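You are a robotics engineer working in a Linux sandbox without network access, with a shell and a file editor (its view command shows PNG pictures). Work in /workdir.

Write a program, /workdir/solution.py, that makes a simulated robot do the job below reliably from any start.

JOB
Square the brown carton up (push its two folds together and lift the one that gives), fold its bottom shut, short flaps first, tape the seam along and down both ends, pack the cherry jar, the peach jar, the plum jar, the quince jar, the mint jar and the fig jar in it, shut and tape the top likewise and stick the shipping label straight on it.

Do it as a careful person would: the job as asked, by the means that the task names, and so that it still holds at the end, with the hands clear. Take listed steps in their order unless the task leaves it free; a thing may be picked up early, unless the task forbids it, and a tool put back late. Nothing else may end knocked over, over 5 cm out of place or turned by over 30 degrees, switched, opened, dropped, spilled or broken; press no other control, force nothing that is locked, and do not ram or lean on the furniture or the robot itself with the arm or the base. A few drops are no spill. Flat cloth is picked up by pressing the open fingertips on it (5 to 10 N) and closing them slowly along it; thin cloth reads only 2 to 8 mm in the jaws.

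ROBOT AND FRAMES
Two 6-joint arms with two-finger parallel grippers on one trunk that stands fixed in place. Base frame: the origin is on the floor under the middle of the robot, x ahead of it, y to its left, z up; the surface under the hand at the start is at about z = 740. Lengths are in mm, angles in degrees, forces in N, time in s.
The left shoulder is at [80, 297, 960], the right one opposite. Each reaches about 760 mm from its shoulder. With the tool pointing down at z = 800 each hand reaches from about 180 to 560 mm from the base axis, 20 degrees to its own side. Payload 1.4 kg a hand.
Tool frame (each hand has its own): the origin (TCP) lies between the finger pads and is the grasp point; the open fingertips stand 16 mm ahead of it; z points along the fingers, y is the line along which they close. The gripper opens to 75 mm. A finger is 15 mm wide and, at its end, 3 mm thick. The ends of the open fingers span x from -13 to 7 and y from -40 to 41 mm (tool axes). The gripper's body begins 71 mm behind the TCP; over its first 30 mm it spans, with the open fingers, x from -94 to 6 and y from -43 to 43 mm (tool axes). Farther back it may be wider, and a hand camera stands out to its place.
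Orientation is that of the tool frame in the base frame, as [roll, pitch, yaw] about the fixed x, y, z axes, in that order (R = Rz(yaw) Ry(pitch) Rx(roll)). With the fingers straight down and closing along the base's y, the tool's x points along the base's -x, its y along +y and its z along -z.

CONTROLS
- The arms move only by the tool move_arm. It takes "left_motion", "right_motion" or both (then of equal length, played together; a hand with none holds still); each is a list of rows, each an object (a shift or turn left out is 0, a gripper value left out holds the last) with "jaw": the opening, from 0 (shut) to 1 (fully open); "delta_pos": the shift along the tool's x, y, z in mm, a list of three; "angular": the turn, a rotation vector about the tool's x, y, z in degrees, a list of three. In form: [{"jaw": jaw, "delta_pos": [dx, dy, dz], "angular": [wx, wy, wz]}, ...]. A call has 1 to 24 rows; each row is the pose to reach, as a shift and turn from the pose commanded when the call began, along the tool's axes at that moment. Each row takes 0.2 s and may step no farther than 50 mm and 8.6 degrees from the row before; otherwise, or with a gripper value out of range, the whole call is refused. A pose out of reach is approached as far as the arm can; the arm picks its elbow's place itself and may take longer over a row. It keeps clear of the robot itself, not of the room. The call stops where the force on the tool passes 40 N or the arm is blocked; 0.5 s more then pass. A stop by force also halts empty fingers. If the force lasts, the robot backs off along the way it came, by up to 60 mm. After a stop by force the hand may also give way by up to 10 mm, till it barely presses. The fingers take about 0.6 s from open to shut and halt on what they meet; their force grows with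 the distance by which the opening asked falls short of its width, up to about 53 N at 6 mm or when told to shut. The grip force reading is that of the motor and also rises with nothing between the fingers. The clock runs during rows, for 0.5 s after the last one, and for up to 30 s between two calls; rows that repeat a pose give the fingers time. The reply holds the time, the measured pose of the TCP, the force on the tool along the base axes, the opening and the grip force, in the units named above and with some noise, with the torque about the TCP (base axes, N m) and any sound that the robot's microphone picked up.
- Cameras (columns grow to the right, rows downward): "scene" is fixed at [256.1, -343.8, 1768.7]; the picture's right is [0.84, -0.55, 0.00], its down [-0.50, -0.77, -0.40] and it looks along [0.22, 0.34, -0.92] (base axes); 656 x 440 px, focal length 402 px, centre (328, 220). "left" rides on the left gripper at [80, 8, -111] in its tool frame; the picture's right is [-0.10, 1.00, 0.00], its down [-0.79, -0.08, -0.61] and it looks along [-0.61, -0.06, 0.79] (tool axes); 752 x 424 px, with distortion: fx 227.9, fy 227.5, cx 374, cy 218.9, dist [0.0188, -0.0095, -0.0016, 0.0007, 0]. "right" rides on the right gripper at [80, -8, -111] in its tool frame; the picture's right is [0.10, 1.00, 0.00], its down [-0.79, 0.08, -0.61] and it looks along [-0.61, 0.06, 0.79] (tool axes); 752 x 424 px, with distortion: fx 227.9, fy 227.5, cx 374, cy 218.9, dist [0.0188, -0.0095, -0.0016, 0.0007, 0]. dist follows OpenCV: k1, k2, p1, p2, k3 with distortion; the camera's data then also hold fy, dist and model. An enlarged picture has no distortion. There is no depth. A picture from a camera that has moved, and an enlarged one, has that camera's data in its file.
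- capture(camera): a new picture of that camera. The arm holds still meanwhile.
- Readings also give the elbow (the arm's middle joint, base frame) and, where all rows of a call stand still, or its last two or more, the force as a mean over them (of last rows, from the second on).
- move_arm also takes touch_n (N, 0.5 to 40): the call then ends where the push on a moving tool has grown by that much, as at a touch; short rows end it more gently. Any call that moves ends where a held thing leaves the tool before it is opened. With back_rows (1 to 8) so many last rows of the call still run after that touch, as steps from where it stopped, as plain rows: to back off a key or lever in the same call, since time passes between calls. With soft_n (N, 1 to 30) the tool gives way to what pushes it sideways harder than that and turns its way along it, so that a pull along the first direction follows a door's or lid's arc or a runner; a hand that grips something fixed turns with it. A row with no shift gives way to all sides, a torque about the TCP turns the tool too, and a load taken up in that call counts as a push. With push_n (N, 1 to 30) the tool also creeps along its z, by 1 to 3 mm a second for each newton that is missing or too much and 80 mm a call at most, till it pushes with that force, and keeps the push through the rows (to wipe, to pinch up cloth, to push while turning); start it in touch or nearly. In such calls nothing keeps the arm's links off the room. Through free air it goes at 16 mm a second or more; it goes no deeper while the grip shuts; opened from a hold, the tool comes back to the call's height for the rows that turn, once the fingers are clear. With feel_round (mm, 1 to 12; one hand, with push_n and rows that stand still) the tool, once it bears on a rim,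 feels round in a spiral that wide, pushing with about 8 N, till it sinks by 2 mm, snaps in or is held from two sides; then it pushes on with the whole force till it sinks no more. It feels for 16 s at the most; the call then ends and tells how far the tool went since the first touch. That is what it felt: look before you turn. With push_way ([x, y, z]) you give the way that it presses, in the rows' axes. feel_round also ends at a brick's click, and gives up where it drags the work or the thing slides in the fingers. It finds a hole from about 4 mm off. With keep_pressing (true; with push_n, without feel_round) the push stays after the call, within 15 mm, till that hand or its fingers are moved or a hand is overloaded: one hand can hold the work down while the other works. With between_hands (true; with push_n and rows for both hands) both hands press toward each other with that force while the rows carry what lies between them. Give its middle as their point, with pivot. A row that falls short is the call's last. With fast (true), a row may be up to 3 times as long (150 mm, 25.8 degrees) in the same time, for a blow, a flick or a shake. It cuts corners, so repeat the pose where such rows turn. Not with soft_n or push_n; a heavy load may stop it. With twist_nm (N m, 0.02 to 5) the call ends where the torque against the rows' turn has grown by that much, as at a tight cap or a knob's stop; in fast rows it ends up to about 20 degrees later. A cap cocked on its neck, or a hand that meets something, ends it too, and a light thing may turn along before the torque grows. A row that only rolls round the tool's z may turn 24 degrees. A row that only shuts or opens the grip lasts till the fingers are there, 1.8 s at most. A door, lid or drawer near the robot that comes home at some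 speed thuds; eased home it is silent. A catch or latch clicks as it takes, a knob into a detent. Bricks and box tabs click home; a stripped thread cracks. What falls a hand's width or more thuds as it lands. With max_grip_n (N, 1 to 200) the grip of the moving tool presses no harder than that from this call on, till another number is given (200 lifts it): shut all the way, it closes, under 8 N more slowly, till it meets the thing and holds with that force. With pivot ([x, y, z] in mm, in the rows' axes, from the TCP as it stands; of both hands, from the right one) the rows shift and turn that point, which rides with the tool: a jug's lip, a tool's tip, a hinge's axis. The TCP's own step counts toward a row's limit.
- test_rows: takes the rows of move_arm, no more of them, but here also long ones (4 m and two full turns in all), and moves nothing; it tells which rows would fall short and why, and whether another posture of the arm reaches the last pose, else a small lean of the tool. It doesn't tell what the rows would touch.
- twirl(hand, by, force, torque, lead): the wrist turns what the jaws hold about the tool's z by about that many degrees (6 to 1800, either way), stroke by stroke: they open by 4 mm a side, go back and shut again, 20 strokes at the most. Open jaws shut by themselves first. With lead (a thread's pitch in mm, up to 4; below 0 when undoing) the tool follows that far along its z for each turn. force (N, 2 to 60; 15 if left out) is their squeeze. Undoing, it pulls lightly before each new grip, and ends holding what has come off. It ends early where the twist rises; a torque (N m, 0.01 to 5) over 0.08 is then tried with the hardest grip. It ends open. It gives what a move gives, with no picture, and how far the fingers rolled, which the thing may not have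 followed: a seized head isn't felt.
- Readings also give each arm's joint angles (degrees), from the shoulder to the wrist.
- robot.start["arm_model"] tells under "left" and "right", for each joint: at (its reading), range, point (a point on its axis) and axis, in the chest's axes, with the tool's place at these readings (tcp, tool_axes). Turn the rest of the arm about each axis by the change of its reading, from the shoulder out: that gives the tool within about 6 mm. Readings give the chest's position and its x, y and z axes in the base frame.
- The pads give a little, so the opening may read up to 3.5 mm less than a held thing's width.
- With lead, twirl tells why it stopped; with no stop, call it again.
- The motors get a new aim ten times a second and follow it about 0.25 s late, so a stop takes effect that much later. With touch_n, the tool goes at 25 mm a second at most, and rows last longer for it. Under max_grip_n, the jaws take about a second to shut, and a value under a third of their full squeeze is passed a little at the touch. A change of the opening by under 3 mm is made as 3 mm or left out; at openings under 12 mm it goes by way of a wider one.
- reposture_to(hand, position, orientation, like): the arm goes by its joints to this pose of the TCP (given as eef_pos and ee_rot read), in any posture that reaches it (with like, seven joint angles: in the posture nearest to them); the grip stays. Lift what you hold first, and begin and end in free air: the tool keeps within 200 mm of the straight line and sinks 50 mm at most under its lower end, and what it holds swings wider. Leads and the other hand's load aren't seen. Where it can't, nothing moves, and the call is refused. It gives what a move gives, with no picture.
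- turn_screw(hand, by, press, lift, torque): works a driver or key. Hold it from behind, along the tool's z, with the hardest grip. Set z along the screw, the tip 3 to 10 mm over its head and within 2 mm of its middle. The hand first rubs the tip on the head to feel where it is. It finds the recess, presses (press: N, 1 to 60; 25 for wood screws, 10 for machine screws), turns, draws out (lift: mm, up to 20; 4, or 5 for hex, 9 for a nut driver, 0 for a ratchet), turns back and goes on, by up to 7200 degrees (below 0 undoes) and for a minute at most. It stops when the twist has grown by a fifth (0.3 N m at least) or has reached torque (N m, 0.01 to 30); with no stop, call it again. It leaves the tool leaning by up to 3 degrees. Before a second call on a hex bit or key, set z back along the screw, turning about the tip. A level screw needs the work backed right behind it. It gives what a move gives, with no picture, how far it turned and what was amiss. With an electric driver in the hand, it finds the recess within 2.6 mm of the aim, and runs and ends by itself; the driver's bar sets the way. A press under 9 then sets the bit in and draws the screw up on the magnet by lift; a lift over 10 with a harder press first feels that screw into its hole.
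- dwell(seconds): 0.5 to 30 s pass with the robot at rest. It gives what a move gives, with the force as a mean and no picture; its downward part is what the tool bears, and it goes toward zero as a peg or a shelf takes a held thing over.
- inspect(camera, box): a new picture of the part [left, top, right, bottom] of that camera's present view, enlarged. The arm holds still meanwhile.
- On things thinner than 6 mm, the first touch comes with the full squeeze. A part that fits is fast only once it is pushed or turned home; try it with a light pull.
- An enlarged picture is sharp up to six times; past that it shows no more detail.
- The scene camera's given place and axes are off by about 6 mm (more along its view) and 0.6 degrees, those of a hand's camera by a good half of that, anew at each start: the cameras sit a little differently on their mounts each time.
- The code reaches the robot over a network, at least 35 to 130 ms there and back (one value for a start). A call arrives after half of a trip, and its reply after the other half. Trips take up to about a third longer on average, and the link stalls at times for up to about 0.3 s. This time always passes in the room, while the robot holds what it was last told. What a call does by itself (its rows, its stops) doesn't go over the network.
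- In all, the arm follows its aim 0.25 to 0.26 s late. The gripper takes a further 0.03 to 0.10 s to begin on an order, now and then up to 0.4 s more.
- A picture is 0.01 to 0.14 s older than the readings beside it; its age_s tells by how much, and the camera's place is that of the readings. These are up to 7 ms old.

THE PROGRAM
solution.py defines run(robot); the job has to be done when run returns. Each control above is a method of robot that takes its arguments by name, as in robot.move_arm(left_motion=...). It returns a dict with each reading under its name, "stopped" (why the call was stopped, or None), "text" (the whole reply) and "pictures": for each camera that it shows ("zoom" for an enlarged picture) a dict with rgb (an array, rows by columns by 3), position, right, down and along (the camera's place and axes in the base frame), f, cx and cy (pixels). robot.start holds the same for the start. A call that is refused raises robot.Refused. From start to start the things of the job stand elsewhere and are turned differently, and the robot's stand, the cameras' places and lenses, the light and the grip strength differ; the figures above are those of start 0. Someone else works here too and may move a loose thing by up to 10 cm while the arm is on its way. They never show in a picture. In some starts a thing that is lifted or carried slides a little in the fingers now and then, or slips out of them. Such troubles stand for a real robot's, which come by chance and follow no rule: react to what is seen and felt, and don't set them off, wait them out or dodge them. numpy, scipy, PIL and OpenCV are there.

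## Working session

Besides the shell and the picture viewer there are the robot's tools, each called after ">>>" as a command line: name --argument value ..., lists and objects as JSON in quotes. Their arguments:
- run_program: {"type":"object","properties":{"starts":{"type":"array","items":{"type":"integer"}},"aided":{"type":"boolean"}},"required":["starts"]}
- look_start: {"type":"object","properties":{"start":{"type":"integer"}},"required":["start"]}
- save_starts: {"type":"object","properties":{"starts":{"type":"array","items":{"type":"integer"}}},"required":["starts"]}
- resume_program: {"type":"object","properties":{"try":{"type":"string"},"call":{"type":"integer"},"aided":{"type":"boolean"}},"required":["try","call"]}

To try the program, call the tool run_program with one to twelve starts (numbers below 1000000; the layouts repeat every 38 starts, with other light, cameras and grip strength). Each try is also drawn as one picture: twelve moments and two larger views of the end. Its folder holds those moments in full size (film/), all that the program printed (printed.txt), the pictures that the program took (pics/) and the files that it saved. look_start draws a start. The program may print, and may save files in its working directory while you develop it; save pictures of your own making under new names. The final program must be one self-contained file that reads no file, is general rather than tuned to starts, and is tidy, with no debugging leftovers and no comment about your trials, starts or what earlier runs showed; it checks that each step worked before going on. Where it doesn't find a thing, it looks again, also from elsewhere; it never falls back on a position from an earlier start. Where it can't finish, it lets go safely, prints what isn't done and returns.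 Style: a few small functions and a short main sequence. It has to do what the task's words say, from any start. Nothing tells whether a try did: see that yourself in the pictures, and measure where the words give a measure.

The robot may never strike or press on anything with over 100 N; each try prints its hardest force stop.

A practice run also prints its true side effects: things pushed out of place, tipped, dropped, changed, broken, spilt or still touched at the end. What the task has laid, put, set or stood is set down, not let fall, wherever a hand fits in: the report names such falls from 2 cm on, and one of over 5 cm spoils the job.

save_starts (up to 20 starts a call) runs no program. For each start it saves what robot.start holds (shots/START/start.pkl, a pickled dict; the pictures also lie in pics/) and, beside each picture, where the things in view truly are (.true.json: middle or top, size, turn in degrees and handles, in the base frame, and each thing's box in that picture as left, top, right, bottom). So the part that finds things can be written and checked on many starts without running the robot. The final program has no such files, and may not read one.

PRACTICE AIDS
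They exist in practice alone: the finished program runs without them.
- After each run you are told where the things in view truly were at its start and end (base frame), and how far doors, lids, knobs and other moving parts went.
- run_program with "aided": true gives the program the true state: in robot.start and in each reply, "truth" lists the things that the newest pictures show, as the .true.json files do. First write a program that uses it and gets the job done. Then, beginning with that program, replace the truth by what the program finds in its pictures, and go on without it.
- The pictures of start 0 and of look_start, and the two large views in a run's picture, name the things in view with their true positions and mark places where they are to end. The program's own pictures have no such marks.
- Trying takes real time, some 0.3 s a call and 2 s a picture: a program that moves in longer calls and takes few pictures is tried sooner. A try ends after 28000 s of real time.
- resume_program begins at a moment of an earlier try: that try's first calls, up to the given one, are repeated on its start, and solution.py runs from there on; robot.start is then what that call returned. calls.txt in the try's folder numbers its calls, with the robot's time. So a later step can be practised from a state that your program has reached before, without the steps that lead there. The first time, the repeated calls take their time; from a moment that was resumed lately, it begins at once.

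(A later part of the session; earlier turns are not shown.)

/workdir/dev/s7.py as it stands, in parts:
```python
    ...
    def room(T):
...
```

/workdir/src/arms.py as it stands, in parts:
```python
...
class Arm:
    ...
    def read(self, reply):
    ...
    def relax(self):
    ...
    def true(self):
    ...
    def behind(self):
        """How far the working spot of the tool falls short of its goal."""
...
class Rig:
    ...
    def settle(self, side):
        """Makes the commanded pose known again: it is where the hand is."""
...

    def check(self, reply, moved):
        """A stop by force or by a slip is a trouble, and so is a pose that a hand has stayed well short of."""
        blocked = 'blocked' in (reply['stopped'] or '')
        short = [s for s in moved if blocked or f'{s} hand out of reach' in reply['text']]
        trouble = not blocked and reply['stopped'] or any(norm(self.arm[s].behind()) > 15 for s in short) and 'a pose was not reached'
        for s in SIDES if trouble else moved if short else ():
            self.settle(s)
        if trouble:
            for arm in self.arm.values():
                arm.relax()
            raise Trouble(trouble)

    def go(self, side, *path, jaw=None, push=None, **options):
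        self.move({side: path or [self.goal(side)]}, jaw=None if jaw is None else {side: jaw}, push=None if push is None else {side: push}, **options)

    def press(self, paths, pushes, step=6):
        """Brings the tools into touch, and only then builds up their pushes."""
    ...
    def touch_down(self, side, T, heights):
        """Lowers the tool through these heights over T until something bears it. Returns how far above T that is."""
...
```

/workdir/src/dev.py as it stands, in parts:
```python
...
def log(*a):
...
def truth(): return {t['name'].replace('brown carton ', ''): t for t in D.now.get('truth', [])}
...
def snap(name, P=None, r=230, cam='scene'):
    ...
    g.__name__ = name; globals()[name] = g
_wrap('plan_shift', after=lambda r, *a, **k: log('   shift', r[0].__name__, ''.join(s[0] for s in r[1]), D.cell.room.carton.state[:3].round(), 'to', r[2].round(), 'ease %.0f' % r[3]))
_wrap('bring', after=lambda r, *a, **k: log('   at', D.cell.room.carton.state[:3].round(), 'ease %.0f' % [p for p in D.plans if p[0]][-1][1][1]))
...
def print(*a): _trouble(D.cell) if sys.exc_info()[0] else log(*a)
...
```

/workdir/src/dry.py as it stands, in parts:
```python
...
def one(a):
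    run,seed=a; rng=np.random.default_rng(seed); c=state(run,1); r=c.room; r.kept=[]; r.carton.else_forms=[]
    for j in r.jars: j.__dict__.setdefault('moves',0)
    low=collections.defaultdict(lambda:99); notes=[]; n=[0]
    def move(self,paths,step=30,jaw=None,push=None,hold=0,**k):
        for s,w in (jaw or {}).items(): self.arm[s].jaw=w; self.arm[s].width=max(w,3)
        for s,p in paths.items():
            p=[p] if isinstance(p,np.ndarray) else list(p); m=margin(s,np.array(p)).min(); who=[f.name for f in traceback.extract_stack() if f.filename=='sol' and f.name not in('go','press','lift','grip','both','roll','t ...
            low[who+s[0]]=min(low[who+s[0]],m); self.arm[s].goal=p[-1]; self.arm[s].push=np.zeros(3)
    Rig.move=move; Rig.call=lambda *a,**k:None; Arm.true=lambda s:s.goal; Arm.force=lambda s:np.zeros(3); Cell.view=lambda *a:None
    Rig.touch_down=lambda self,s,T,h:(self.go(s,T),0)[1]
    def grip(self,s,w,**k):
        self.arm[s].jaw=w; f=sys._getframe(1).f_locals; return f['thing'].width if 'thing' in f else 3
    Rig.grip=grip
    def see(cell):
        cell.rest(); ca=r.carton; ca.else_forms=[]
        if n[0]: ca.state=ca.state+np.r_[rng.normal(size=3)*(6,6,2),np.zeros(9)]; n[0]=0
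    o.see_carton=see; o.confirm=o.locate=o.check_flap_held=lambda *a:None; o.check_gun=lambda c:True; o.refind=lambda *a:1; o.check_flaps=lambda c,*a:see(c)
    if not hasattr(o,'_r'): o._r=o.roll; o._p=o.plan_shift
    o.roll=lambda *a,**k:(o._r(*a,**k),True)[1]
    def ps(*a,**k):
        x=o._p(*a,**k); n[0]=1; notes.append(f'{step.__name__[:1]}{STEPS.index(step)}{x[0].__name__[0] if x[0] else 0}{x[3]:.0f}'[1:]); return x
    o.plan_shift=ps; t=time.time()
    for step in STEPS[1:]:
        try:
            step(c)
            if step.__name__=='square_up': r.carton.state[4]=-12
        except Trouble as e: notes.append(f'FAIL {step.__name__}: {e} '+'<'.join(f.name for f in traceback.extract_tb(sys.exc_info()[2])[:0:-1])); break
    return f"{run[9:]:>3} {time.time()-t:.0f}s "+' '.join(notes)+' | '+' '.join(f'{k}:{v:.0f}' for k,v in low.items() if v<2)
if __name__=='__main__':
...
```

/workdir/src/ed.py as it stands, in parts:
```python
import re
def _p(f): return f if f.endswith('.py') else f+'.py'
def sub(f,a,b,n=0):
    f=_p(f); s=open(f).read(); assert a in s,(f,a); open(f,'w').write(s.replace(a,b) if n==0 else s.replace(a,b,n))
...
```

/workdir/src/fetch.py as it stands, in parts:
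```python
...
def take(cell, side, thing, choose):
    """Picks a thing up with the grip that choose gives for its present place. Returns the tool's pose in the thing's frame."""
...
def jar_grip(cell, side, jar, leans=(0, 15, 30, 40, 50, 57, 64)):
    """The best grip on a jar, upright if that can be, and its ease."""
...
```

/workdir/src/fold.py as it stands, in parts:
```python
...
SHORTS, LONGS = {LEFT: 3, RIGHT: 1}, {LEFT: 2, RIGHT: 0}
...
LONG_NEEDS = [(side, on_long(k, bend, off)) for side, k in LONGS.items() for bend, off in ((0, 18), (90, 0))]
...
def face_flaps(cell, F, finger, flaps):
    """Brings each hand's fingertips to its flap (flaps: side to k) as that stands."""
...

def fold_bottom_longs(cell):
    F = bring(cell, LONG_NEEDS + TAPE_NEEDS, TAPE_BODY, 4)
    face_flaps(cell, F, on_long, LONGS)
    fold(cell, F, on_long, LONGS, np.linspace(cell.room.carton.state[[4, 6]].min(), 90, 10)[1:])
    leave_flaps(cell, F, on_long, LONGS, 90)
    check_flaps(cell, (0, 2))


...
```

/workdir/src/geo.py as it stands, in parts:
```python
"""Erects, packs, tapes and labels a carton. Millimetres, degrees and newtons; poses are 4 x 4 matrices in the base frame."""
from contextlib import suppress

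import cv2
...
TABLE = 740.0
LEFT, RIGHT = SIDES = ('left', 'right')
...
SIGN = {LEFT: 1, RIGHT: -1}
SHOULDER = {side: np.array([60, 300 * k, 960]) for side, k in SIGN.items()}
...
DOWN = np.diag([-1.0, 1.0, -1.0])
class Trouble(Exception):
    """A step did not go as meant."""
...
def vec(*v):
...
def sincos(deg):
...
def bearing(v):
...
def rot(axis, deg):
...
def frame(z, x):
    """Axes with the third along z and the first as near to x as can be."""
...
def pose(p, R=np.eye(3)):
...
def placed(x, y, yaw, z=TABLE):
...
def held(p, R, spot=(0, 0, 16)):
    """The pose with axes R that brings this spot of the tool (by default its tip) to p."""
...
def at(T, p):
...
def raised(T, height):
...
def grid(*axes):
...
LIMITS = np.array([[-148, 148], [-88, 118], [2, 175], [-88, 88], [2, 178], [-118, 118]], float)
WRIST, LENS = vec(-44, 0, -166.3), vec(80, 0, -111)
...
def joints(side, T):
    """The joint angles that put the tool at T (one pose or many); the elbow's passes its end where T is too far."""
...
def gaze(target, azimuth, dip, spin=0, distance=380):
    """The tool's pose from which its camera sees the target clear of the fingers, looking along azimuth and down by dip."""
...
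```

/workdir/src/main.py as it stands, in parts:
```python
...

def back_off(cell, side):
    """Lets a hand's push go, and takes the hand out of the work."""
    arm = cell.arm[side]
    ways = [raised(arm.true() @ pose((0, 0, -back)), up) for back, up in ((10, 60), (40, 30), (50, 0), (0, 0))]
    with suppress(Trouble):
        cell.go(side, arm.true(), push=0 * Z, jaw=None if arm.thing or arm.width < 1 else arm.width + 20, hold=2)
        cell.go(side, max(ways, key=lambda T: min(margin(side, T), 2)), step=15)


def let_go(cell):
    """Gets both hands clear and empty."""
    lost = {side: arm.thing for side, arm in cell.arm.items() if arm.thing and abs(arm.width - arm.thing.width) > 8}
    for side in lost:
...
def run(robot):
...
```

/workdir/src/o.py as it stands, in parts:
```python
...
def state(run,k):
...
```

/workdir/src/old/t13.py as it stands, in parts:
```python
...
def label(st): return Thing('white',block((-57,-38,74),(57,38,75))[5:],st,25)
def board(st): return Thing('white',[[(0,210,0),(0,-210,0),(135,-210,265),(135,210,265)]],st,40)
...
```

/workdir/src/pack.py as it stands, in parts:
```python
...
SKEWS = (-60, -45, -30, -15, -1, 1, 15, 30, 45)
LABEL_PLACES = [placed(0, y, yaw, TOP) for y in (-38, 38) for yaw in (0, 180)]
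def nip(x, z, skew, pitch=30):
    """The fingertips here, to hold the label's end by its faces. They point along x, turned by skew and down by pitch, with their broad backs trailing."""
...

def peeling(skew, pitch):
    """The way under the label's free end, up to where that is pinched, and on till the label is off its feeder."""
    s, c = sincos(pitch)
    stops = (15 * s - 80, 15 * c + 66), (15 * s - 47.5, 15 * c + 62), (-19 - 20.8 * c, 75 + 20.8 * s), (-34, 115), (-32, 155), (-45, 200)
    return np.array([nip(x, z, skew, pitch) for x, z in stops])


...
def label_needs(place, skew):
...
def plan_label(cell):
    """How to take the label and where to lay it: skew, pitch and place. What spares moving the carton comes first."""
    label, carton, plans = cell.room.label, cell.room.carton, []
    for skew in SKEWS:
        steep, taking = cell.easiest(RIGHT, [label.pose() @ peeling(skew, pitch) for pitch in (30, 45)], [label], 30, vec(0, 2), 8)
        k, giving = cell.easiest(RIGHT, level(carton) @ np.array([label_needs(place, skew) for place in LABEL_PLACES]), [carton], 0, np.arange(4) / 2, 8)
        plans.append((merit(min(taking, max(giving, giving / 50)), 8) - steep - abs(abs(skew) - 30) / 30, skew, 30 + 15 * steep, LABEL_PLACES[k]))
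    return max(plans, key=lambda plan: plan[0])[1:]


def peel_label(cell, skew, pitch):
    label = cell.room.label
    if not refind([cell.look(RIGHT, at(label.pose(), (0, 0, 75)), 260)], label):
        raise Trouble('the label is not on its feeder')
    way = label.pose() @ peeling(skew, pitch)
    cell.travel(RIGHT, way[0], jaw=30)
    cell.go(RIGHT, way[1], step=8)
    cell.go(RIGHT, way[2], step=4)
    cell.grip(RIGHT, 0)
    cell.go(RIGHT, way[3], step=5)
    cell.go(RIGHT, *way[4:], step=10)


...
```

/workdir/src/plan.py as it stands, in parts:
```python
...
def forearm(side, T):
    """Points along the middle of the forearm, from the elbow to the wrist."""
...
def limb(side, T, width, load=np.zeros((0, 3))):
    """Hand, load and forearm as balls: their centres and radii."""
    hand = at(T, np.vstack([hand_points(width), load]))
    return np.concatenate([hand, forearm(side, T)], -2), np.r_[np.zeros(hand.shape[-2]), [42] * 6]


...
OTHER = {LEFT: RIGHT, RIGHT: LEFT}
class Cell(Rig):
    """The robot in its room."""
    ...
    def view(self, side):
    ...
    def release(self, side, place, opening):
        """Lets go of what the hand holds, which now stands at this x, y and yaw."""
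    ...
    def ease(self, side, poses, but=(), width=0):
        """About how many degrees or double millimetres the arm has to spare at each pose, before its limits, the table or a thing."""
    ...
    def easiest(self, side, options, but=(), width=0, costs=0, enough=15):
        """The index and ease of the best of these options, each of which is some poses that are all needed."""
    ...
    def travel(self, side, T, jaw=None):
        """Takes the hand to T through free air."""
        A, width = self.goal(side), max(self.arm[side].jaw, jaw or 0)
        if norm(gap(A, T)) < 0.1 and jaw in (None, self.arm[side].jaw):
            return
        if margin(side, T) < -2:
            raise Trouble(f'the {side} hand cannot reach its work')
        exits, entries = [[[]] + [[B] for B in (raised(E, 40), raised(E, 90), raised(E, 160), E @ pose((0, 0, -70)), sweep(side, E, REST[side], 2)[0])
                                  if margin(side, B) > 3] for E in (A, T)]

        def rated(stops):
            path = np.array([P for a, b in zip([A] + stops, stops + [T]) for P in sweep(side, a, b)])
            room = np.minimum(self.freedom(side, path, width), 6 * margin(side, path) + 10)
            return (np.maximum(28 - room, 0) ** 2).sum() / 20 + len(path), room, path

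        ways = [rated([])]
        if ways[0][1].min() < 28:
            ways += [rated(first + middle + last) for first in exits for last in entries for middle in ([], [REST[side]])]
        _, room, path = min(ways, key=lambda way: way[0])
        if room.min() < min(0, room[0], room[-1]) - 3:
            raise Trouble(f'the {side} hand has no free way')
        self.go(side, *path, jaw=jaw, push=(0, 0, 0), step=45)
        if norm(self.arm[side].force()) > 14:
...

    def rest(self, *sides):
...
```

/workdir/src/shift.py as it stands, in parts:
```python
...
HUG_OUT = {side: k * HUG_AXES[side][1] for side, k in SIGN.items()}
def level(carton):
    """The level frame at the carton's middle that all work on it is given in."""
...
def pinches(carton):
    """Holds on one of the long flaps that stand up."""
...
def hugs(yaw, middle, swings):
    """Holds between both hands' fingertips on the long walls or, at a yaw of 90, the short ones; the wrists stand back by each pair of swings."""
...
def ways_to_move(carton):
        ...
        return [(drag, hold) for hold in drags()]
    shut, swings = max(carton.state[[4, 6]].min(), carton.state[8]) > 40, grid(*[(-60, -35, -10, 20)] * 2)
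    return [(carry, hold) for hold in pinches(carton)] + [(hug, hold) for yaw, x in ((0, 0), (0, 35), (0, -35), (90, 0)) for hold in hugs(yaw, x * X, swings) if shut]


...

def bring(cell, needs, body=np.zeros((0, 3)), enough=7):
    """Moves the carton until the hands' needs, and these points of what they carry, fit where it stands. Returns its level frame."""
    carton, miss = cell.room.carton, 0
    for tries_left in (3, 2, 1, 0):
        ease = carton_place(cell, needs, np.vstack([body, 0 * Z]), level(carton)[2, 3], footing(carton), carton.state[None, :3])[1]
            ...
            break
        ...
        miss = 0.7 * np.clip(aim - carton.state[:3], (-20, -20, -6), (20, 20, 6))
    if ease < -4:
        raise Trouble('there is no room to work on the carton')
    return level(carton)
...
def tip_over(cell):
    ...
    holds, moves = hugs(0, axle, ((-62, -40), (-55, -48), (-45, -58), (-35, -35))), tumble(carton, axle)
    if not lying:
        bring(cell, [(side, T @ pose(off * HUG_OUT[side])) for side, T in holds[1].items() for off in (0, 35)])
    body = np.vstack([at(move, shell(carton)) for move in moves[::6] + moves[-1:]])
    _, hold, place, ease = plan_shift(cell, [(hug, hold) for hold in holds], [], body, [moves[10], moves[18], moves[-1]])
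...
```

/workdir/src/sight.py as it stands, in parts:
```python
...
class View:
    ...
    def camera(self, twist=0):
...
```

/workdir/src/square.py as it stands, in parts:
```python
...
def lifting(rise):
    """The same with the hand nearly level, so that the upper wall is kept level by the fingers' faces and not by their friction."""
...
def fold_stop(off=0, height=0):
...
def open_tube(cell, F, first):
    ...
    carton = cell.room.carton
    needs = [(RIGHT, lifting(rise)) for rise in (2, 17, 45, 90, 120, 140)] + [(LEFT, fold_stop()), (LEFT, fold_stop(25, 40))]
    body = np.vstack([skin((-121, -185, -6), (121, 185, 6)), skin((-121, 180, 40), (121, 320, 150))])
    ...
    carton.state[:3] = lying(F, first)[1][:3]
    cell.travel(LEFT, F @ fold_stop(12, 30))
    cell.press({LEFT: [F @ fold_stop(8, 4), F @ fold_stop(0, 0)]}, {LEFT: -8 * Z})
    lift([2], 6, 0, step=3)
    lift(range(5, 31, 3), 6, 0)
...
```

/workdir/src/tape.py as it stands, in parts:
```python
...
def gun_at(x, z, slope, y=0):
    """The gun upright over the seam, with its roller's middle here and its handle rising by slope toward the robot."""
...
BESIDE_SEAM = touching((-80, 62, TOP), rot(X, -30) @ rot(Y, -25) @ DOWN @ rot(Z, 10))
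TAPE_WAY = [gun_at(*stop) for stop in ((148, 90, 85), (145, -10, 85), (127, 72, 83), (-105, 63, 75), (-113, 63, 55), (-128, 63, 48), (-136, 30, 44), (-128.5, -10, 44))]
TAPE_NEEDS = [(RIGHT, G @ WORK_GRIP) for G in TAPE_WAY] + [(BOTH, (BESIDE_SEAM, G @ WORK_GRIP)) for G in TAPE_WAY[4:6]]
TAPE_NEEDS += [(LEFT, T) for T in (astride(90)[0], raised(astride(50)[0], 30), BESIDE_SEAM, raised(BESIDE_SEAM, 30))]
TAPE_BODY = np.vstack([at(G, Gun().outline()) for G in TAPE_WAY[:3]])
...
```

View /workdir/pics/a.png

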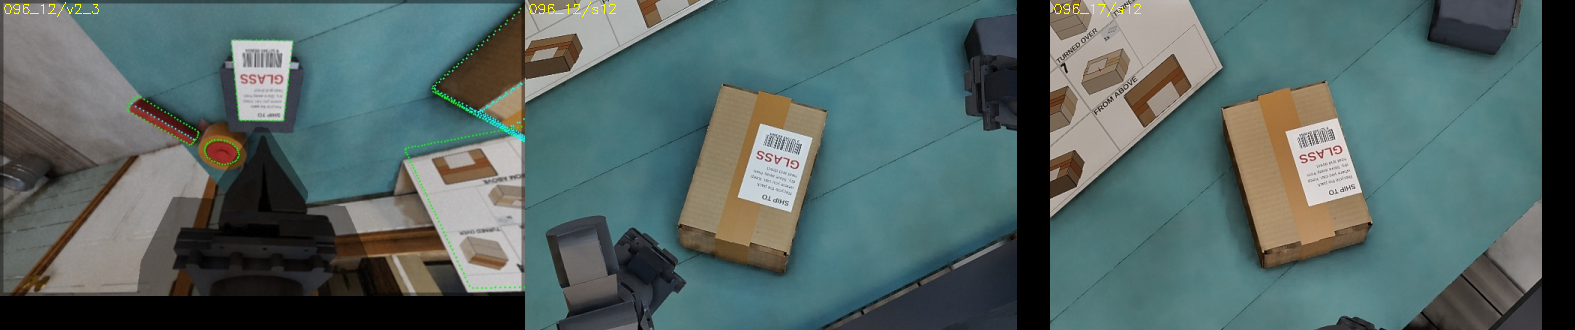

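```bash
cd /workdir/src; ./e <<'E'
fn('plan.py','forearm','')
sub('plan.py',"forearm(side, T)], -2)","forearm(side, joints(side, T))], -2)")
fn('geo.py','margin','''def forearm(side, q):
    """Points along the middle of the forearm, from the elbow to the wrist."""
    q = q[..., None]
    (s, c), upper, fore = sincos(-SIGN[side] * q[..., 0, :]), sincos(q[..., 1, :]), sincos(q[..., 1, :] + q[..., 2, :] - 13.8)
    out, up = [264 * a + b * np.linspace(0, 252, 6) for a, b in zip(upper, fore)]
    return np.stack([60 + c * (20 + out), 300 * SIGN[side] + s * (20 + out), 960 + up], -1)


def margin(side, T):
    """About how many degrees the arm has to spare at T, before a joint's end, full stretch, or the trunk's plate and mast."""
    q = joints(side, T)
    ends = np.minimum(q - LIMITS[:, 0], LIMITS[:, 1] - q).min(-1)
    stretch = 516 * (1 - sincos((q[..., 2] - 13.8) / 2)[1]) + 3 * np.minimum(q[..., 2] - 18.2, 0)
    parts = at(T, [WRIST, LENS + (5, 0, -16)])
    x, y, z = np.moveaxis(np.concatenate([parts, forearm(side, q)[..., -1:, :]], -2), -1, 0)
    trunk = np.minimum(np.max([x - (187, 187, 182), np.abs(y) - 470, z - (975, 960, 970)], 0), np.hypot(x + 30, y) - 90).min(-1)
    return np.minimum(np.minimum(ends, (stretch - 3) / 2.2), trunk / 3)
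''')
sub('tape.py',"(-136, 30, 44), (-128.5, -10, 44))]","(-128.5, -10, 44), (-145, 35, 58))]")
sub('tape.py',"TAPE_WAY = [gun_at(*stop) for stop in ((148, 90, 85), (145, -10, 85), (127, 72, 83), (-105, 63, 75), (-113, 63, 55), (-128, 63, 48), ","TAPE_WAY = [gun_at(*stop) for stop in ((148, 90, 85), (145, -10, 85), (127, 72, 83), (-105, 63, 75), (-113, 63, 55), (-128, 63, 48),\n                                       (-136, 30, 44), ")
sub('square.py',"""    cell.travel(LEFT, F @ fold_stop(12, 30))
    cell.press({LEFT: [F @ fold_stop(8, 4), F @ fold_stop(0, 0)]}, {LEFT: -8 * Z})
""","""    stop = placed(*place, TABLE + 6.1) @ fold_stop(2)
    cell.travel(LEFT, raised(stop @ pose(10 * Y), 30))
    cell.go(LEFT, raised(stop, cell.touch_down(LEFT, stop, range(10, -14, -3))), push=-8 * Z, hold=2)
""")
sub('square.py',"(RIGHT, lifting(rise)) for rise in (2, 17, 45, 90, 120, 140)","(RIGHT, lifting(rise)) for rise in (2, 17, 30, 45, 90, 120, 140)")
fn('main.py','back_off','''def back_off(cell, side):
    """Lets a hand's push go, and takes the hand out of the work; it draws back farther from card that it pinches."""
    arm = cell.arm[side]
    for _ in range(3):
        pinching = 1 < arm.width < 8
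        ways = [raised(arm.true() @ pose((0, 0, -back)), up) for back, up in (((55, 0), (45, 25), (35, 60)) if pinching else ((10, 60), (40, 30), (50, 0), (0, 0)))]
        with suppress(Trouble):
            cell.go(side, arm.true(), push=0 * Z, jaw=None if arm.thing or arm.width < 1 else arm.width + 20, hold=2)
            cell.go(side, max(ways, key=lambda T: min(margin(side, T), 2)), step=15)
        if not pinching or cell.grip(side, 0) < 1:
            return
''')
sub('main.py',"""        back_off(cell, side)
    for side, arm""","""        back_off(cell, side)
    for side in SIDES:
        if cell.arm[OTHER[side]].thing:
            cell.rest(side)
    for side, arm""")
fn('pack.py','peeling','''def peeling(skew, pitch):
    """The way under the label's free end, up to where that is pinched, and on till the label is off its feeder."""
    s, c = sincos(pitch)
    stops = (20 * s - 78, 20 * c + 58), (20 * s - 47.5, 20 * c + 56), (-19 - 20.8 * c, 75 + 20.8 * s), (-34, 115), (-32, 155), (-45, 200)
    return np.array([nip(x, z, skew, pitch) for x, z in stops])
''')
sub('pack.py',"[label], 30, vec(0, 2), 8)","[label], 40, vec(0, 2), 8)")
sub('pack.py',"way[0], jaw=30)","way[0], jaw=40)")
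sub('shift.py',"""    return [(carry, hold) for hold in pinches(carton)] + [(hug, hold) for yaw, x in ((0, 0), (0, 35), (0, -35), (90, 0)) for hold in hugs(yaw, x * X, swings) if shut]""",
"""    middles = [(0, vec(0, 0, -60))] if carton.axes[2, 2] < 0.5 else [(0, 0 * X), (0, 35 * X), (0, -35 * X), (90, 0 * X)]
    return [(carry, hold) for hold in pinches(carton)] + [(hug, hold) for yaw, middle in middles for hold in hugs(yaw, middle, swings) if shut]""")
sub('shift.py',"""    if not lying:
        bring(cell, [(side, T @ pose(off * HUG_OUT[side])) for side, T in holds[1].items() for off in (0, 35)])
""","""    bring(cell, [(side, T @ pose(off * HUG_OUT[side])) for side, T in holds[1].items() for off in (0, 35)], enough=2 if lying else 7)
""")
sub('dev.py',"log('   shift', r[0].__name__,","r[0] and log('   shift', r[0].__name__,")
E
grep -n "def forearm" -B4 plan.py; sed -n 1,22p plan.py; OMP_NUM_THREADS=1 OPENBLAS_NUM_THREADS=1 timeout 570 python3 dry.py 3 19 22 13 36 20 7; ./m.py 4 0.6 '096_start7/fail' '096_start17/s7'; sed -n '/== 7/,$p' /workdir/runs/096_start7/log.txt | cut -c1-200
```

```text
# ---------------------------------------------------------------- keeping clear

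def hand_points(width):
    """Points on the skin of a hand with its jaws this wide open, in tool axes: 24 on the fingers, then the rest."""
    finger = np.vstack([np.linspace(FINGER[k], FINGER[k + 4], 3) for k in (1, 3, 5, 7)]) + (0, width / 2, 0)
    return np.vstack([finger, finger * (1, -1, 1), grid((-94, -60, -27, 7), (-44, 0, 44), (-68, -90)), grid((-75, -13), (-32, 32), (-125, -160, -195)), CAMERA])





def limb(side, T, width, load=np.zeros((0, 3))):
    """Hand, load and forearm as balls: their centres and radii."""
    hand = at(T, np.vstack([hand_points(width), load]))
    return np.concatenate([hand, forearm(side, joints(side, T))], -2), np.r_[np.zeros(hand.shape[-2]), [42] * 6]


def apart(one, other):
    """The gap between two limbs."""
    return (norm(one[0][..., None, :] - other[0][..., None, :, :], axis=-1) - one[1][:, None] - other[1]).min((-1, -2))
 19 89s 3d9 3d9 4c18 5c6 7h19 7h10 7h19 7h14 8c16 9c13 10c7 120-inf FAIL stick_label: there is no room to work on the carton bring<stick_label | 
 22 73s 3d4 4c19 5c6 7h16 7h10 7h15 8c19 9c13 10c2 10c2 FAIL fold_top_longs: the left hand cannot reach its work travel<face_flaps<fold_top_longs | skimr:2 open_tuber:0
 13 68s 3d18 4c19 5c11 7h19 7h10 7h14 8c18 9c13 10c7 | 
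 36 67s 3d10 4c18 5c11 7h18 7h10 7h18 7h14 8c19 9c13 10c7 12h17 | 
 20 103s 3d-1 3d-0 4c20 5c6 7h14 7h10 7h13 8c18 9c12 10c-0 10c-0 10c-0 FAIL fold_top_longs: there is no room to work on the carton bring<fold_top_longs | restl:-1 skimr:-2 open_tuber:-4 carryl:-5
  7 67s 3d13 4c19 5c9 7h18 7h10 7h13 8c16 9c13 10c7 | 
== 7 turn_over call 332 t 678
 shift hug lr [451 -37 -32] to [455 -40 -10] ease 18
 at [459 -38 -7] ease 22
 shift hug lr [459 -38 -7] to [390 0 -2] ease 11
FAILED AttributeError("'NoneType' object has no attribute '__name__'") <lambda>:2052 < g:2049 < tip_over:1420 < turn_over:1434 < attempt:1960
 [361] | l [272 231 1065] off [-7 2 -3] P[0 1 0] w0.0 | r [281 -226 1070] off [2 3 1] P[1 -1 -0] w0.0
 [362] fail est [307 2 -3 92 90 90 90 90] sup [0.88, 0.91, 0.93] true [319 2 854] az -3 up 0.00 bbf:90 btf:0 bw:89 fbf:90 ftf:-0 rbf:90 rtf:-0 rw:91
```

```bash
cd /workdir/src; ./e <<'E'
import re
s=open('plan.py').read(); open('plan.py','w').write(re.sub(r'\n{4,}','\n\n\n',s))
fn('arms.py','check','''    def check(self, reply, moved):
        """A stop by force or by a slip is a trouble, and so is a pose that a hand has stayed well short of."""
        blocked = 'blocked' in (reply['stopped'] or '')
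        short = [s for s in moved if blocked or f'{s} hand out of reach' in reply['text']]
        misses = [float(mm) + 1.5 * float(deg) for mm, deg in re.findall(r'short by ([\\d.]+) mm and ([\\d.]+)', reply['text'])]
        misses += [norm(self.arm[s].behind()) for s in short if blocked]
        trouble = not blocked and reply['stopped'] or max(misses, default=0) > 15 and 'a pose was not reached'
        for s in SIDES if trouble else moved if short else ():
            self.settle(s)
        if trouble:
            for arm in self.arm.values():
                arm.relax()
            raise Trouble(trouble)
''')
sub('geo.py',"from contextlib import suppress\n","import re\nfrom contextlib import suppress\n")
sub('plan.py',"if margin(side, T) < -2:","if margin(side, T) < -6:")
sub('shift.py',"def bring(cell, needs, body=np.zeros((0, 3)), enough=7):","def bring(cell, needs, body=np.zeros((0, 3)), enough=7, least=-5):")
sub('shift.py',"    if ease < -4:\n","    if ease < least:\n")
sub('fold.py',"""def fold_bottom_longs(cell):
    F = bring(cell, LONG_NEEDS + TAPE_NEEDS, TAPE_BODY, 4)
    face_flaps(cell, F, on_long, LONGS)
""",'''def face_longs(cell):
    """Brings the carton, if that can be, to where it can also be taped, and the hands to its long flaps. Returns its level frame."""
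    bring(cell, LONG_NEEDS + TAPE_NEEDS, TAPE_BODY, 4, -np.inf)
    F = bring(cell, LONG_NEEDS, enough=0)
    face_flaps(cell, F, on_long, LONGS)
    return F


def fold_bottom_longs(cell):
    F = face_longs(cell)
''')
sub('fold.py',"""    F = bring(cell, LONG_NEEDS + TAPE_NEEDS, TAPE_BODY, 4)
    face_flaps(cell, F, on_long, LONGS)
""","""    F = face_longs(cell)
""")
sub('dry.py',"    return f\"{run[9:]:>3}","    pickle.dump({k:v for k,v in c.__dict__.items()},open(f'/tmp/dry{run[14:]}.pkl','wb'))\n    return f\"{run[9:]:>3}".replace('{run[14:]}','{run[9:]}'))
E
grep -n "def check" -B2 -A14 arms.py | head -5; OMP_NUM_THREADS=1 OPENBLAS_NUM_THREADS=1 timeout 570 python3 dry.py 3 19 22 20 19
```

```text
127-            self.check(reply, list(paths))
128-
129:    def check(self, reply, moved):
130-        """A stop by force or by a slip is a trouble, and so is a pose that a hand has stayed well short of."""
131-        blocked = 'blocked' in (reply['stopped'] or '')
 19 79s 3d9 3d9 4c18 5c6 7h19 7h10 7h19 7h14 8c16 9c13 10c7 120-inf FAIL stick_label: there is no room to work on the carton bring<stick_label | 
 22 74s 3d4 4c19 5c6 7h16 7h10 7h15 8c19 9c13 10c2 10c2 | skimr:2 open_tuber:0 face_flapsl:-4 leave_flapsl:1 draw_taper:1 tape_endr:1
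 20 88s 3d-1 3d-0 4c20 5c6 7h14 7h10 7h13 8c18 9c12 10c-0 10c-0 10c-0 60-inf FAIL tape_seam: there is no room to work on the carton bring<tape_seam | restl:-1 skimr:-2 open_tuber:-4 carryl:-5
 19 76s 3d9 3d9 4c18 5c6 7h19 7h10 7h19 7h14 8c16 9c13 10c7 120-inf FAIL stick_label: there is no room to work on the carton bring<stick_label | 
```

```bash
cd /workdir/src; cat > a3.py <<'E'
from o import *
def load(s):
    c=Cell.__new__(Cell); c.__dict__.update(pickle.load(open(f'/tmp/dry{s}.pkl','rb'))); return c
c=load(19); r=c.room; ca=r.carton; label=r.label; print(ca.state[:3],r.board.state,label.state,r.gun.state)
for skew in SKEWS:
    print(skew,[ (int(margin(RIGHT,label.pose() @ peeling(skew, p)).min()),int(c.ease(RIGHT,label.pose() @ peeling(skew, p),[label],40).min())) for p in (30,45)],[(int(margin(RIGHT,level(ca)@np.array(label_needs(pl,skew))).min()),int(c.ease(RIGHT,level(ca)@np.array(label_needs(pl,skew)),[ca]).min())) for pl in LABEL_PLACES])
for s in (19,20):
  c=load(s); r=c.room; ca=r.carton; F=level(ca); print(ca.state[:3],r.board.state)
  ca.state[4:8]=90
  for yaw,x in ((0,0),(0,35),(0,-35),(0,-70),(90,0)):
    for sw in (-80,-60,-35,-10,20,45):
        h=hugs(yaw,x*X,[(sw,sw)])[0]
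        print([(int(margin(sd,F@T)),int(min(c.ease(sd,F@P,[ca]) for P in (T,T@pose(35*HUG_OUT[sd]))))) for sd,T in h.items()],end=' ')
    print(yaw,x)
E
python3 a3.py
```

```text
[476.  -93.5 -45.1] [617.9 -51.6  14.9] [ 348.6 -541.4   23.1] [ 560. -600.  -90.]
-60 [(-21, -21), (-13, -13)] [(-64, -64), (16, 16), (-63, -63), (21, 21)]
-45 [(-3, -3), (-1, -1)] [(-57, -57), (18, 18), (-56, -56), (6, 6)]
-30 [(-2, -2), (-2, -2)] [(-43, -43), (-23, -23), (-48, -48), (-37, -37)]
-15 [(4, 4), (2, 2)] [(-34, -34), (-41, -41), (-36, -36), (-57, -57)]
-1 [(17, 17), (14, 14)] [(-56, -56), (-53, -53), (-57, -57), (-70, -70)]
1 [(-52, -52), (-60, -60)] [(7, 7), (-46, -46), (-13, -13), (-52, -52)]
15 [(-31, -31), (-48, -48)] [(17, 17), (-52, -52), (22, 22), (-60, -60)]
30 [(-23, -23), (-37, -37)] [(18, 18), (-57, -57), (31, 31), (-82, -82)]
45 [(-43, -43), (-40, -40)] [(8, 8), (-62, -62), (20, 20), (-100, -100)]
[476.  -93.5 -45.1] [617.9 -51.6  14.9]
[(14, -25), (-41, -53)] [(19, -9), (-11, -23)] [(-8, -20), (15, 6)] [(-47, -53), (25, 19)] [(-78, -87), (39, 27)] [(-115, -124), (34, 7)] 0 0
[(16, -25), (-39, -51)] [(13, -9), (-10, -20)] [(-25, -35), (21, 13)] [(-56, -59), (31, 25)] [(-97, -106), (47, 27)] [(-137, -145), (33, 7)] 0 35
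[(12, -25), (-42, -54)] [(17, -9), (-10, -22)] [(6, -4), (8, 0)] [(-35, -43), (20, 12)] [(-60, -68), (32, 24)] [(-94, -103), (36, 7)] 0 -35
[(9, -25), (-40, -52)] [(16, -9), (-7, -17)] [(19, 8), (2, -6)] [(-19, -30), (12, 3)] [(-55, -58), (24, 16)] [(-75, -83), (32, 7)] 0 -70
[(-12, -25), (-63, -64)] [(4, -9), (-14, -33)] [(14, 6), (-26, -40)] [(20, 12), (-47, -55)] [(24, 24), (-63, -77)] [(11, 7), (-92, -105)] 90 0
[450.  -61.  -54.3] [571.7 -35.3  -0.2]
[(3, -25), (-32, -42)] [(12, -9), (-2, -10)] [(-20, -34), (5, -3)] [(-50, -56), (15, 5)] [(-75, -86), (24, 17)] [(-109, -120), (21, 7)] 0 0
[(5, -25), (-35, -46)] [(3, -14), (-1, -10)] [(-33, -44), (10, 0)] [(-57, -60), (20, 11)] [(-93, -105), (29, 22)] [(-129, -140), (28, 7)] 0 35
[(0, -71), (-29, -37)] [(12, -9), (-6, -14)] [(-6, -23), (1, -4)] [(-39, -48), (10, 0)] [(-60, -69), (21, 12)] [(-89, -101), (14, 7)] 0 -35
[(-71, -71), (-24, -32)] [(11, -9), (-9, -14)] [(4, -10), (-2, -8)] [(-27, -38), (4, -4)] [(-55, -59), (14, 5)] [(-71, -82), (7, 7)] 0 -70
[(-29, -38), (1, -25)] [(0, -9), (12, -9)] [(10, 3), (17, -1)] [(16, 9), (-15, -28)] [(30, 23), (-50, -56)] [(31, 7), (-63, -73)] 90 0
```

```bash
cd /workdir/src; ./e <<'E'
sub('pack.py',"max(giving, giving / 50))","max(giving, giving / 50 - 3))")
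sub('shift.py',"grid(*[(-60, -35, -10, 20)] * 2)","grid(*[(-50, -35, -20, -5, 15)] * 2)")
sub('shift.py',"[(0, 0 * X), (0, 35 * X), (0, -35 * X), (90, 0 * X)]","[(0, 0 * X), (0, -35 * X), (0, 35 * X), (0, -70 * X), (90, 0 * X)]")
sub('shift.py',"for tries_left in (3, 2, 1, 0):","for tries_left in range(4, -1, -1):")
E
cat > x9.py <<'E'

def keep_view(v, tag):
    with open('views.pkl', 'ab') as f: pickle.dump(dict(tag=tag, n=D.n, rgb=v.rgb.astype('f2'), clear=v.clear, cam=v.camera(), lens=v.lens, truth=truth(), jars=[j.state.copy() for j in D.cell.room.jars]), f)
def clear_jars(cell):
    rng = np.random.default_rng(int(cell.room.gun.state[0]))
    for jar in list(cell.room.jars):
        try:
            if jar_grip(cell, LEFT, jar, (0,))[1] < 2 or getattr(jar, 'laid', 0): continue
            jar.laid = 1
            take(cell, LEFT, jar, lambda: jar_grip(cell, LEFT, jar, (0,))[0])
            a = cell.arm[LEFT]; opts = []
            for yaw in rng.permutation(np.arange(0, 360, 15)):
                for tilt in (-68, 50):
                    opts.append(held((*jar.state[:2], TABLE + 43), rot(Z, yaw) @ rot(Y, tilt) @ DOWN, (0, 0, 22)))
            e = cell.ease(LEFT, np.array(opts), [jar], 68); k = np.flatnonzero(e > min(3, e.max() - 1))[0]; T = opts[k]
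            cell.travel(LEFT, raised(T, 70)); cell.go(LEFT, T, step=12); cell.release(LEFT, jar.state, 75); cell.go(LEFT, T @ pose((0, 0, -45)), raised(T @ pose((0, 0, -45)), 50))
        except Trouble as t: log('tr', t); let_go(cell)
    for jar in cell.room.jars:
        target = vec(*jar.state[:2], TABLE + 25); az = bearing(target - SHOULDER[LEFT])
        for aside, dip in ((rng.choice([-70, 70]), 48), (rng.choice([-30, 0, 30]), 72), (0, 45)):
            opts = [[gaze(target, az + aside * f, dip, spin, 260)] for f in (1, .7, .4) for spin in (-60, -30, 0, 30, 60)]
            k, e = cell.easiest(LEFT, opts, costs=np.arange(15) // 5 * 3, enough=8)
            if e > 0: cell.travel(LEFT, opts[k][0], jaw=0); keep_view(cell.view(LEFT), (aside, dip))
    cell.rest(); snap('all', vec(450, 380, 760), 250)
    log({k.split()[0]: (np.round(v['centre']).tolist(), v.get('yaw'), v.get('tilt')) for k, v in truth().items() if 'jar' in k})
E
./b.py 1 x9.py
```

```text
2137 lines
```

>>> run_program --starts '[7,12,19]' --aided true

```text
start 7: the program ran to its end; ended at 300 s after 160 calls; force stops 0; side effects: none; picture: runs/097_start7/film.png
truly, at the start (base frame, mm): brown carton middle [443.0, 69.0, 742.0], turned -88.0 degrees; cherry jar middle [330.0, 224.0, 770.0], turned 34.0 degrees; brown carton inside top [403.0, 68.0, 818.0], turned -88.0 degrees; peach jar middle [481.0, 487.0, 770.0], turned -6.0 degrees; plum jar middle [356.0, 324.0, 770.0], turned 22.0 degrees; quince jar middle [528.0, 405.0, 770.0], turned 143.0 degrees; mint jar middle [319.0, 437.0, 770.0], turned -148.0 degrees; fig jar middle [552.0, 218.0, 770.0], turned 137.0 degrees; shipping label middle [534.0, -477.0, 815.0], turned -74.0 degrees; brown carton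 front bottom flap middle [359.0, 66.0, 742.0], turned to 0.0 degrees (shut 90.0, open 0.0); brown carton left bottom flap middle [361.0, 101.0, 748.0], turned to 0.0 degrees (shut 90.0, open 0.0); brown carton back bottom flap middle [365.0, -84.0, 751.0], turned to 0.0 degrees (shut 90.0, open 0.0); brown carton left wall middle [441.0, 104.0, 748.0], turned to 2.0 degrees (shut 90.0, open 0.0); brown carton back wall middle [449.0, -80.0, 751.0], turned to 178.0 degrees (shut 90.0, open 0.0); brown carton left top flap middle [521.0, 108.0, 748.0], turned to 0.0 degrees (shut 90.0, open 0.0); brown carton front top flap middle [527.0, 73.0, 742.0], turned to 0.0 degrees (shut 90.0, open 0.0)
truly, at the end (base frame, mm): brown carton middle [443.0, 69.0, 742.0], turned -88.0 degrees; cherry jar middle [334.0, 207.0, 765.0], turned 3.0 degrees; brown carton inside top [403.0, 67.0, 819.0], turned -88.0 degrees; peach jar middle [472.0, 509.0, 765.0], turned 57.0 degrees; plum jar middle [369.0, 344.0, 765.0], turned 151.0 degrees; quince jar middle [524.0, 385.0, 765.0], turned 165.0 degrees; mint jar middle [302.0, 521.0, 770.0], turned -134.0 degrees; fig jar middle [542.0, 199.0, 768.0], turned 157.0 degrees; shipping label middle [534.0, -477.0, 815.0], turned -74.0 degrees; brown carton left bottom flap middle [361.0, 101.0, 748.0], turned to 0.0 degrees (shut 90.0, open 0.0); brown carton front bottom flap middle [359.0, 66.0, 742.0], turned to 0.0 degrees (shut 90.0, open 0.0); brown carton left wall middle [441.0, 104.0, 748.0], turned to 2.0 degrees (shut 90.0, open 0.0); brown carton left top flap middle [521.0, 108.0, 748.0], turned to 0.5 degrees (shut 90.0, open 0.0); red tape gun middle [382.0, -275.0, 769.0], turned 11.0 degrees; brown carton front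 top flap middle [527.0, 73.0, 742.0], turned to -0.1 degrees (shut 90.0, open 0.0); brown carton right bottom flap middle [371.0, -119.0, 744.0], turned to -0.0 degrees (shut 90.0, open 0.0)
truly, parts that move: brown carton front bottom flap turns from 90 (shut) to 0 (open) degrees: 0 at the start, 0 to 0 on the way, 0 at the end; brown carton left bottom flap turns from 90 (shut) to 0 (open) degrees: 0 at the start, 0 to 0 on the way, 0 at the end; brown carton back bottom flap turns from 90 (shut) to 0 (open) degrees: 0 at the start, 0 to 0 on the way, 0 at the end; brown carton left wall turns from 90 (shut) to 0 (open) degrees: 2 at the start, 2 to 2 on the way, 2 at the end; brown carton back wall turns from 90 (shut) to 0 (open) degrees: 178 at the start, 178 to 178 on the way, 178 at the end; brown carton left top flap turns from 90 (shut) to 0 (open) degrees: 0 at the start, 0 to 0.5 on the way, 0.5 at the end; brown carton front top flap turns from 90 (shut) to 0 (open) degrees: 0 at the start, -0.1 to 0 on the way, -0.1 at the end; brown carton right bottom flap turns from 90 (shut) to 0 (open) degrees: -0 at the start, -0 to -0 on the way, -0 at the end

start 12: the program ran to its end; ended at 465 s after 235 calls; force stops 0; side effects: none; picture: runs/097_start12/film.png
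truly, at the start (base frame, mm): cherry jar middle [492.0, 340.0, 770.0], turned 35.0 degrees; brown carton inside top [359.0, 161.0, 818.0], turned -117.0 degrees; peach jar middle [247.0, 313.0, 770.0], turned 61.0 degrees; plum jar middle [250.0, 207.0, 770.0], turned -72.0 degrees; quince jar middle [406.0, 483.0, 770.0], turned 177.0 degrees; mint jar middle [540.0, 485.0, 770.0], turned -125.0 degrees; fig jar middle [352.0, 370.0, 770.0], turned 63.0 degrees; shipping label middle [389.0, -437.0, 815.0], turned -109.0 degrees; brown carton back wall middle [327.0, 9.0, 751.0], turned to 178.0 degrees (shut 90.0, open 0.0); brown carton back bottom flap middle [252.0, 47.0, 751.0], turned to 0.0 degrees (shut 90.0, open 0.0); brown carton right bottom flap middle [239.0, 14.0, 744.0], turned to -0.0 degrees (shut 90.0, open 0.0); brown carton back top flap middle [401.0, -29.0, 751.0], turned to 0.0 degrees (shut 90.0, open 0.0); brown carton front bottom flap middle [320.0, 181.0, 742.0], turned to 0.0 degrees (shut 90.0, open 0.0); brown carton left bottom flap middle [339.0, 210.0, 748.0], turned to 0.0 degrees (shut 90.0, open 0.0); brown carton left wall middle [410.0, 174.0, 748.0], turned to 2.0 degrees (shut 90.0, open 0.0); brown carton front top flap middle [469.0, 105.0, 742.0], turned to 0.0 degrees (shut 90.0, open 0.0)
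truly, at the end (base frame, mm): brown carton middle [395.0, 143.0, 742.0], turned -117.0 degrees; cherry jar middle [503.0, 383.0, 765.0], turned -14.0 degrees; brown carton inside top [359.0, 161.0, 818.0], turned -117.0 degrees; peach jar middle [259.0, 337.0, 765.0], turned 180.0 degrees; plum jar middle [256.0, 187.0, 770.0], turned -33.0 degrees; quince jar middle [386.0, 492.0, 765.0], turned -119.0 degrees; mint jar middle [518.0, 501.0, 765.0], turned 50.0 degrees; fig jar middle [361.0, 348.0, 765.0], turned 17.0 degrees; shipping label middle [389.0, -437.0, 815.0], turned -109.0 degrees; brown carton left bottom flap middle [339.0, 210.0, 748.0], turned to 0.4 degrees (shut 90.0, open 0.0); brown carton front bottom flap middle [320.0, 181.0, 742.0], turned to 0.0 degrees (shut 90.0, open 0.0); brown carton left wall middle [410.0, 174.0, 748.0], turned to 2.0 degrees (shut 90.0, open 0.0); brown carton back bottom flap middle [252.0, 47.0, 751.0], turned to 0.5 degrees (shut 90.0, open 0.0); brown carton right bottom flap middle [240.0, 14.0, 744.0], turned to -0.1 degrees (shut 90.0, open 0.0); brown carton back wall middle [327.0, 9.0, 751.0], turned to 178.0 degrees (shut 90.0, open 0.0); brown carton left top flap middle [482.0, 138.0, 748.0], turned to 0.0 degrees (shut 90.0, open 0.0)
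truly, parts that move: brown carton back wall turns from 90 (shut) to 0 (open) degrees: 178 at the start, 178 to 178 on the way, 178 at the end; brown carton back bottom flap turns from 90 (shut) to 0 (open) degrees: 0 at the start, 0 to 0.5 on the way, 0.5 at the end; brown carton right bottom flap turns from 90 (shut) to 0 (open) degrees: -0 at the start, -0.1 to -0 on the way, -0.1 at the end; brown carton back top flap turns from 90 (shut) to 0 (open) degrees: 0 at the start, 0 to 0 on the way, 0 at the end; brown carton front bottom flap turns from 90 (shut) to 0 (open) degrees: 0 at the start, 0 to 0 on the way, 0 at the end; brown carton left bottom flap turns from 90 (shut) to 0 (open) degrees: 0 at the start, 0 to 0.4 on the way, 0.4 at the end; brown carton left wall turns from 90 (shut) to 0 (open) degrees: 2 at the start, 2 to 2 on the way, 2 at the end; brown carton front top flap turns from 90 (shut) to 0 (open) degrees: 0 at the start, 0 to 0 on the way, 0 at the end

start 19: the program ran to its end; ended at 539 s after 287 calls; force stops 0; side effects: none; picture: runs/097_start19/film.png
truly, at the start (base frame, mm): brown carton middle [326.0, 8.0, 742.0], turned -56.0 degrees; cherry jar middle [320.0, 257.0, 770.0], turned -24.0 degrees; brown carton inside top [294.0, -15.0, 818.0], turned -56.0 degrees; peach jar middle [448.0, 304.0, 770.0], turned 121.0 degrees; plum jar middle [228.0, 360.0, 770.0], turned 112.0 degrees; quince jar middle [373.0, 386.0, 770.0], turned -76.0 degrees; mint jar middle [442.0, 208.0, 770.0], turned -79.0 degrees; fig jar middle [562.0, 304.0, 770.0], turned -13.0 degrees; shipping label middle [357.0, -545.0, 815.0], turned -66.0 degrees; brown carton left bottom flap middle [240.0, -8.0, 748.0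], turned to 0.0 degrees (shut 90.0, open 0.0); brown carton front bottom flap middle [257.0, -39.0, 742.0], turned to 0.0 degrees (shut 90.0, open 0.0); brown carton left wall middle [307.0, 37.0, 748.0], turned to 2.0 degrees (shut 90.0, open 0.0); brown carton back bottom flap middle [340.0, -164.0, 751.0], turned to 0.0 degrees (shut 90.0, open 0.0); brown carton back wall middle [410.0, -117.0, 751.0], turned to 178.0 degrees (shut 90.0, open 0.0); brown carton left top flap middle [373.0, 81.0, 748.0], turned to 0.0 degrees (shut 90.0, open 0.0); brown carton front top flap middle [396.0, 54.0, 742.0], turned to 0.0 degrees (shut 90.0, open 0.0)
truly, at the end (base frame, mm): brown carton middle [326.0, 8.0, 742.0], turned -56.0 degrees; cherry jar middle [317.0, 230.0, 765.0], turned 11.0 degrees; brown carton inside top [294.0, -15.0, 818.0], turned -56.0 degrees; peach jar middle [417.0, 545.0, 770.0], turned 172.0 degrees; plum jar middle [226.0, 360.0, 770.0], turned 113.0 degrees; quince jar middle [371.0, 416.0, 765.0], turned 0.0 degrees; mint jar middle [433.0, 184.0, 765.0], turned 170.0 degrees; fig jar middle [560.0, 334.0, 765.0], turned -164.0 degrees; shipping label middle [357.0, -545.0, 815.0], turned -66.0 degrees; brown carton back bottom flap middle [340.0, -164.0, 751.0], turned to 0.0 degrees (shut 90.0, open 0.0); brown carton back wall middle [410.0, -117.0, 751.0], turned to 178.0 degrees (shut 90.0, open 0.0); brown carton left top flap middle [373.0, 81.0, 748.0], turned to 0.0 degrees (shut 90.0, open 0.0); brown carton left wall middle [307.0, 37.0, 748.0], turned to 2.0 degrees (shut 90.0, open 0.0); red tape gun middle [452.0, -360.0, 769.0], turned -1.0 degrees; brown carton front bottom flap middle [257.0, -39.0, 742.0], turned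 to 0.0 degrees (shut 90.0, open 0.0); brown carton left bottom flap middle [240.0, -8.0, 748.0], turned to 0.0 degrees (shut 90.0, open 0.0)
truly, parts that move: brown carton left bottom flap turns from 90 (shut) to 0 (open) degrees: 0 at the start, 0 to 0 on the way, 0 at the end; brown carton front bottom flap turns from 90 (shut) to 0 (open) degrees: 0 at the start, 0 to 0 on the way, 0 at the end; brown carton left wall turns from 90 (shut) to 0 (open) degrees: 2 at the start, 2 to 2 on the way, 2 at the end; brown carton back bottom flap turns from 90 (shut) to 0 (open) degrees: 0 at the start, 0 to 0 on the way, 0 at the end; brown carton back wall turns from 90 (shut) to 0 (open) degrees: 178 at the start, 178 to 178 on the way, 178 at the end; brown carton left top flap turns from 90 (shut) to 0 (open) degrees: 0 at the start, 0 to 0 on the way, 0 at the end; brown carton front top flap turns from 90 (shut) to 0 (open) degrees: 0 at the start, 0 to 0 on the way, 0 at the end; brown carton back top flap turns from 90 (shut) to 0 (open) degrees: 0 at the start, 0 to 0 on the way, 0 at the end
```

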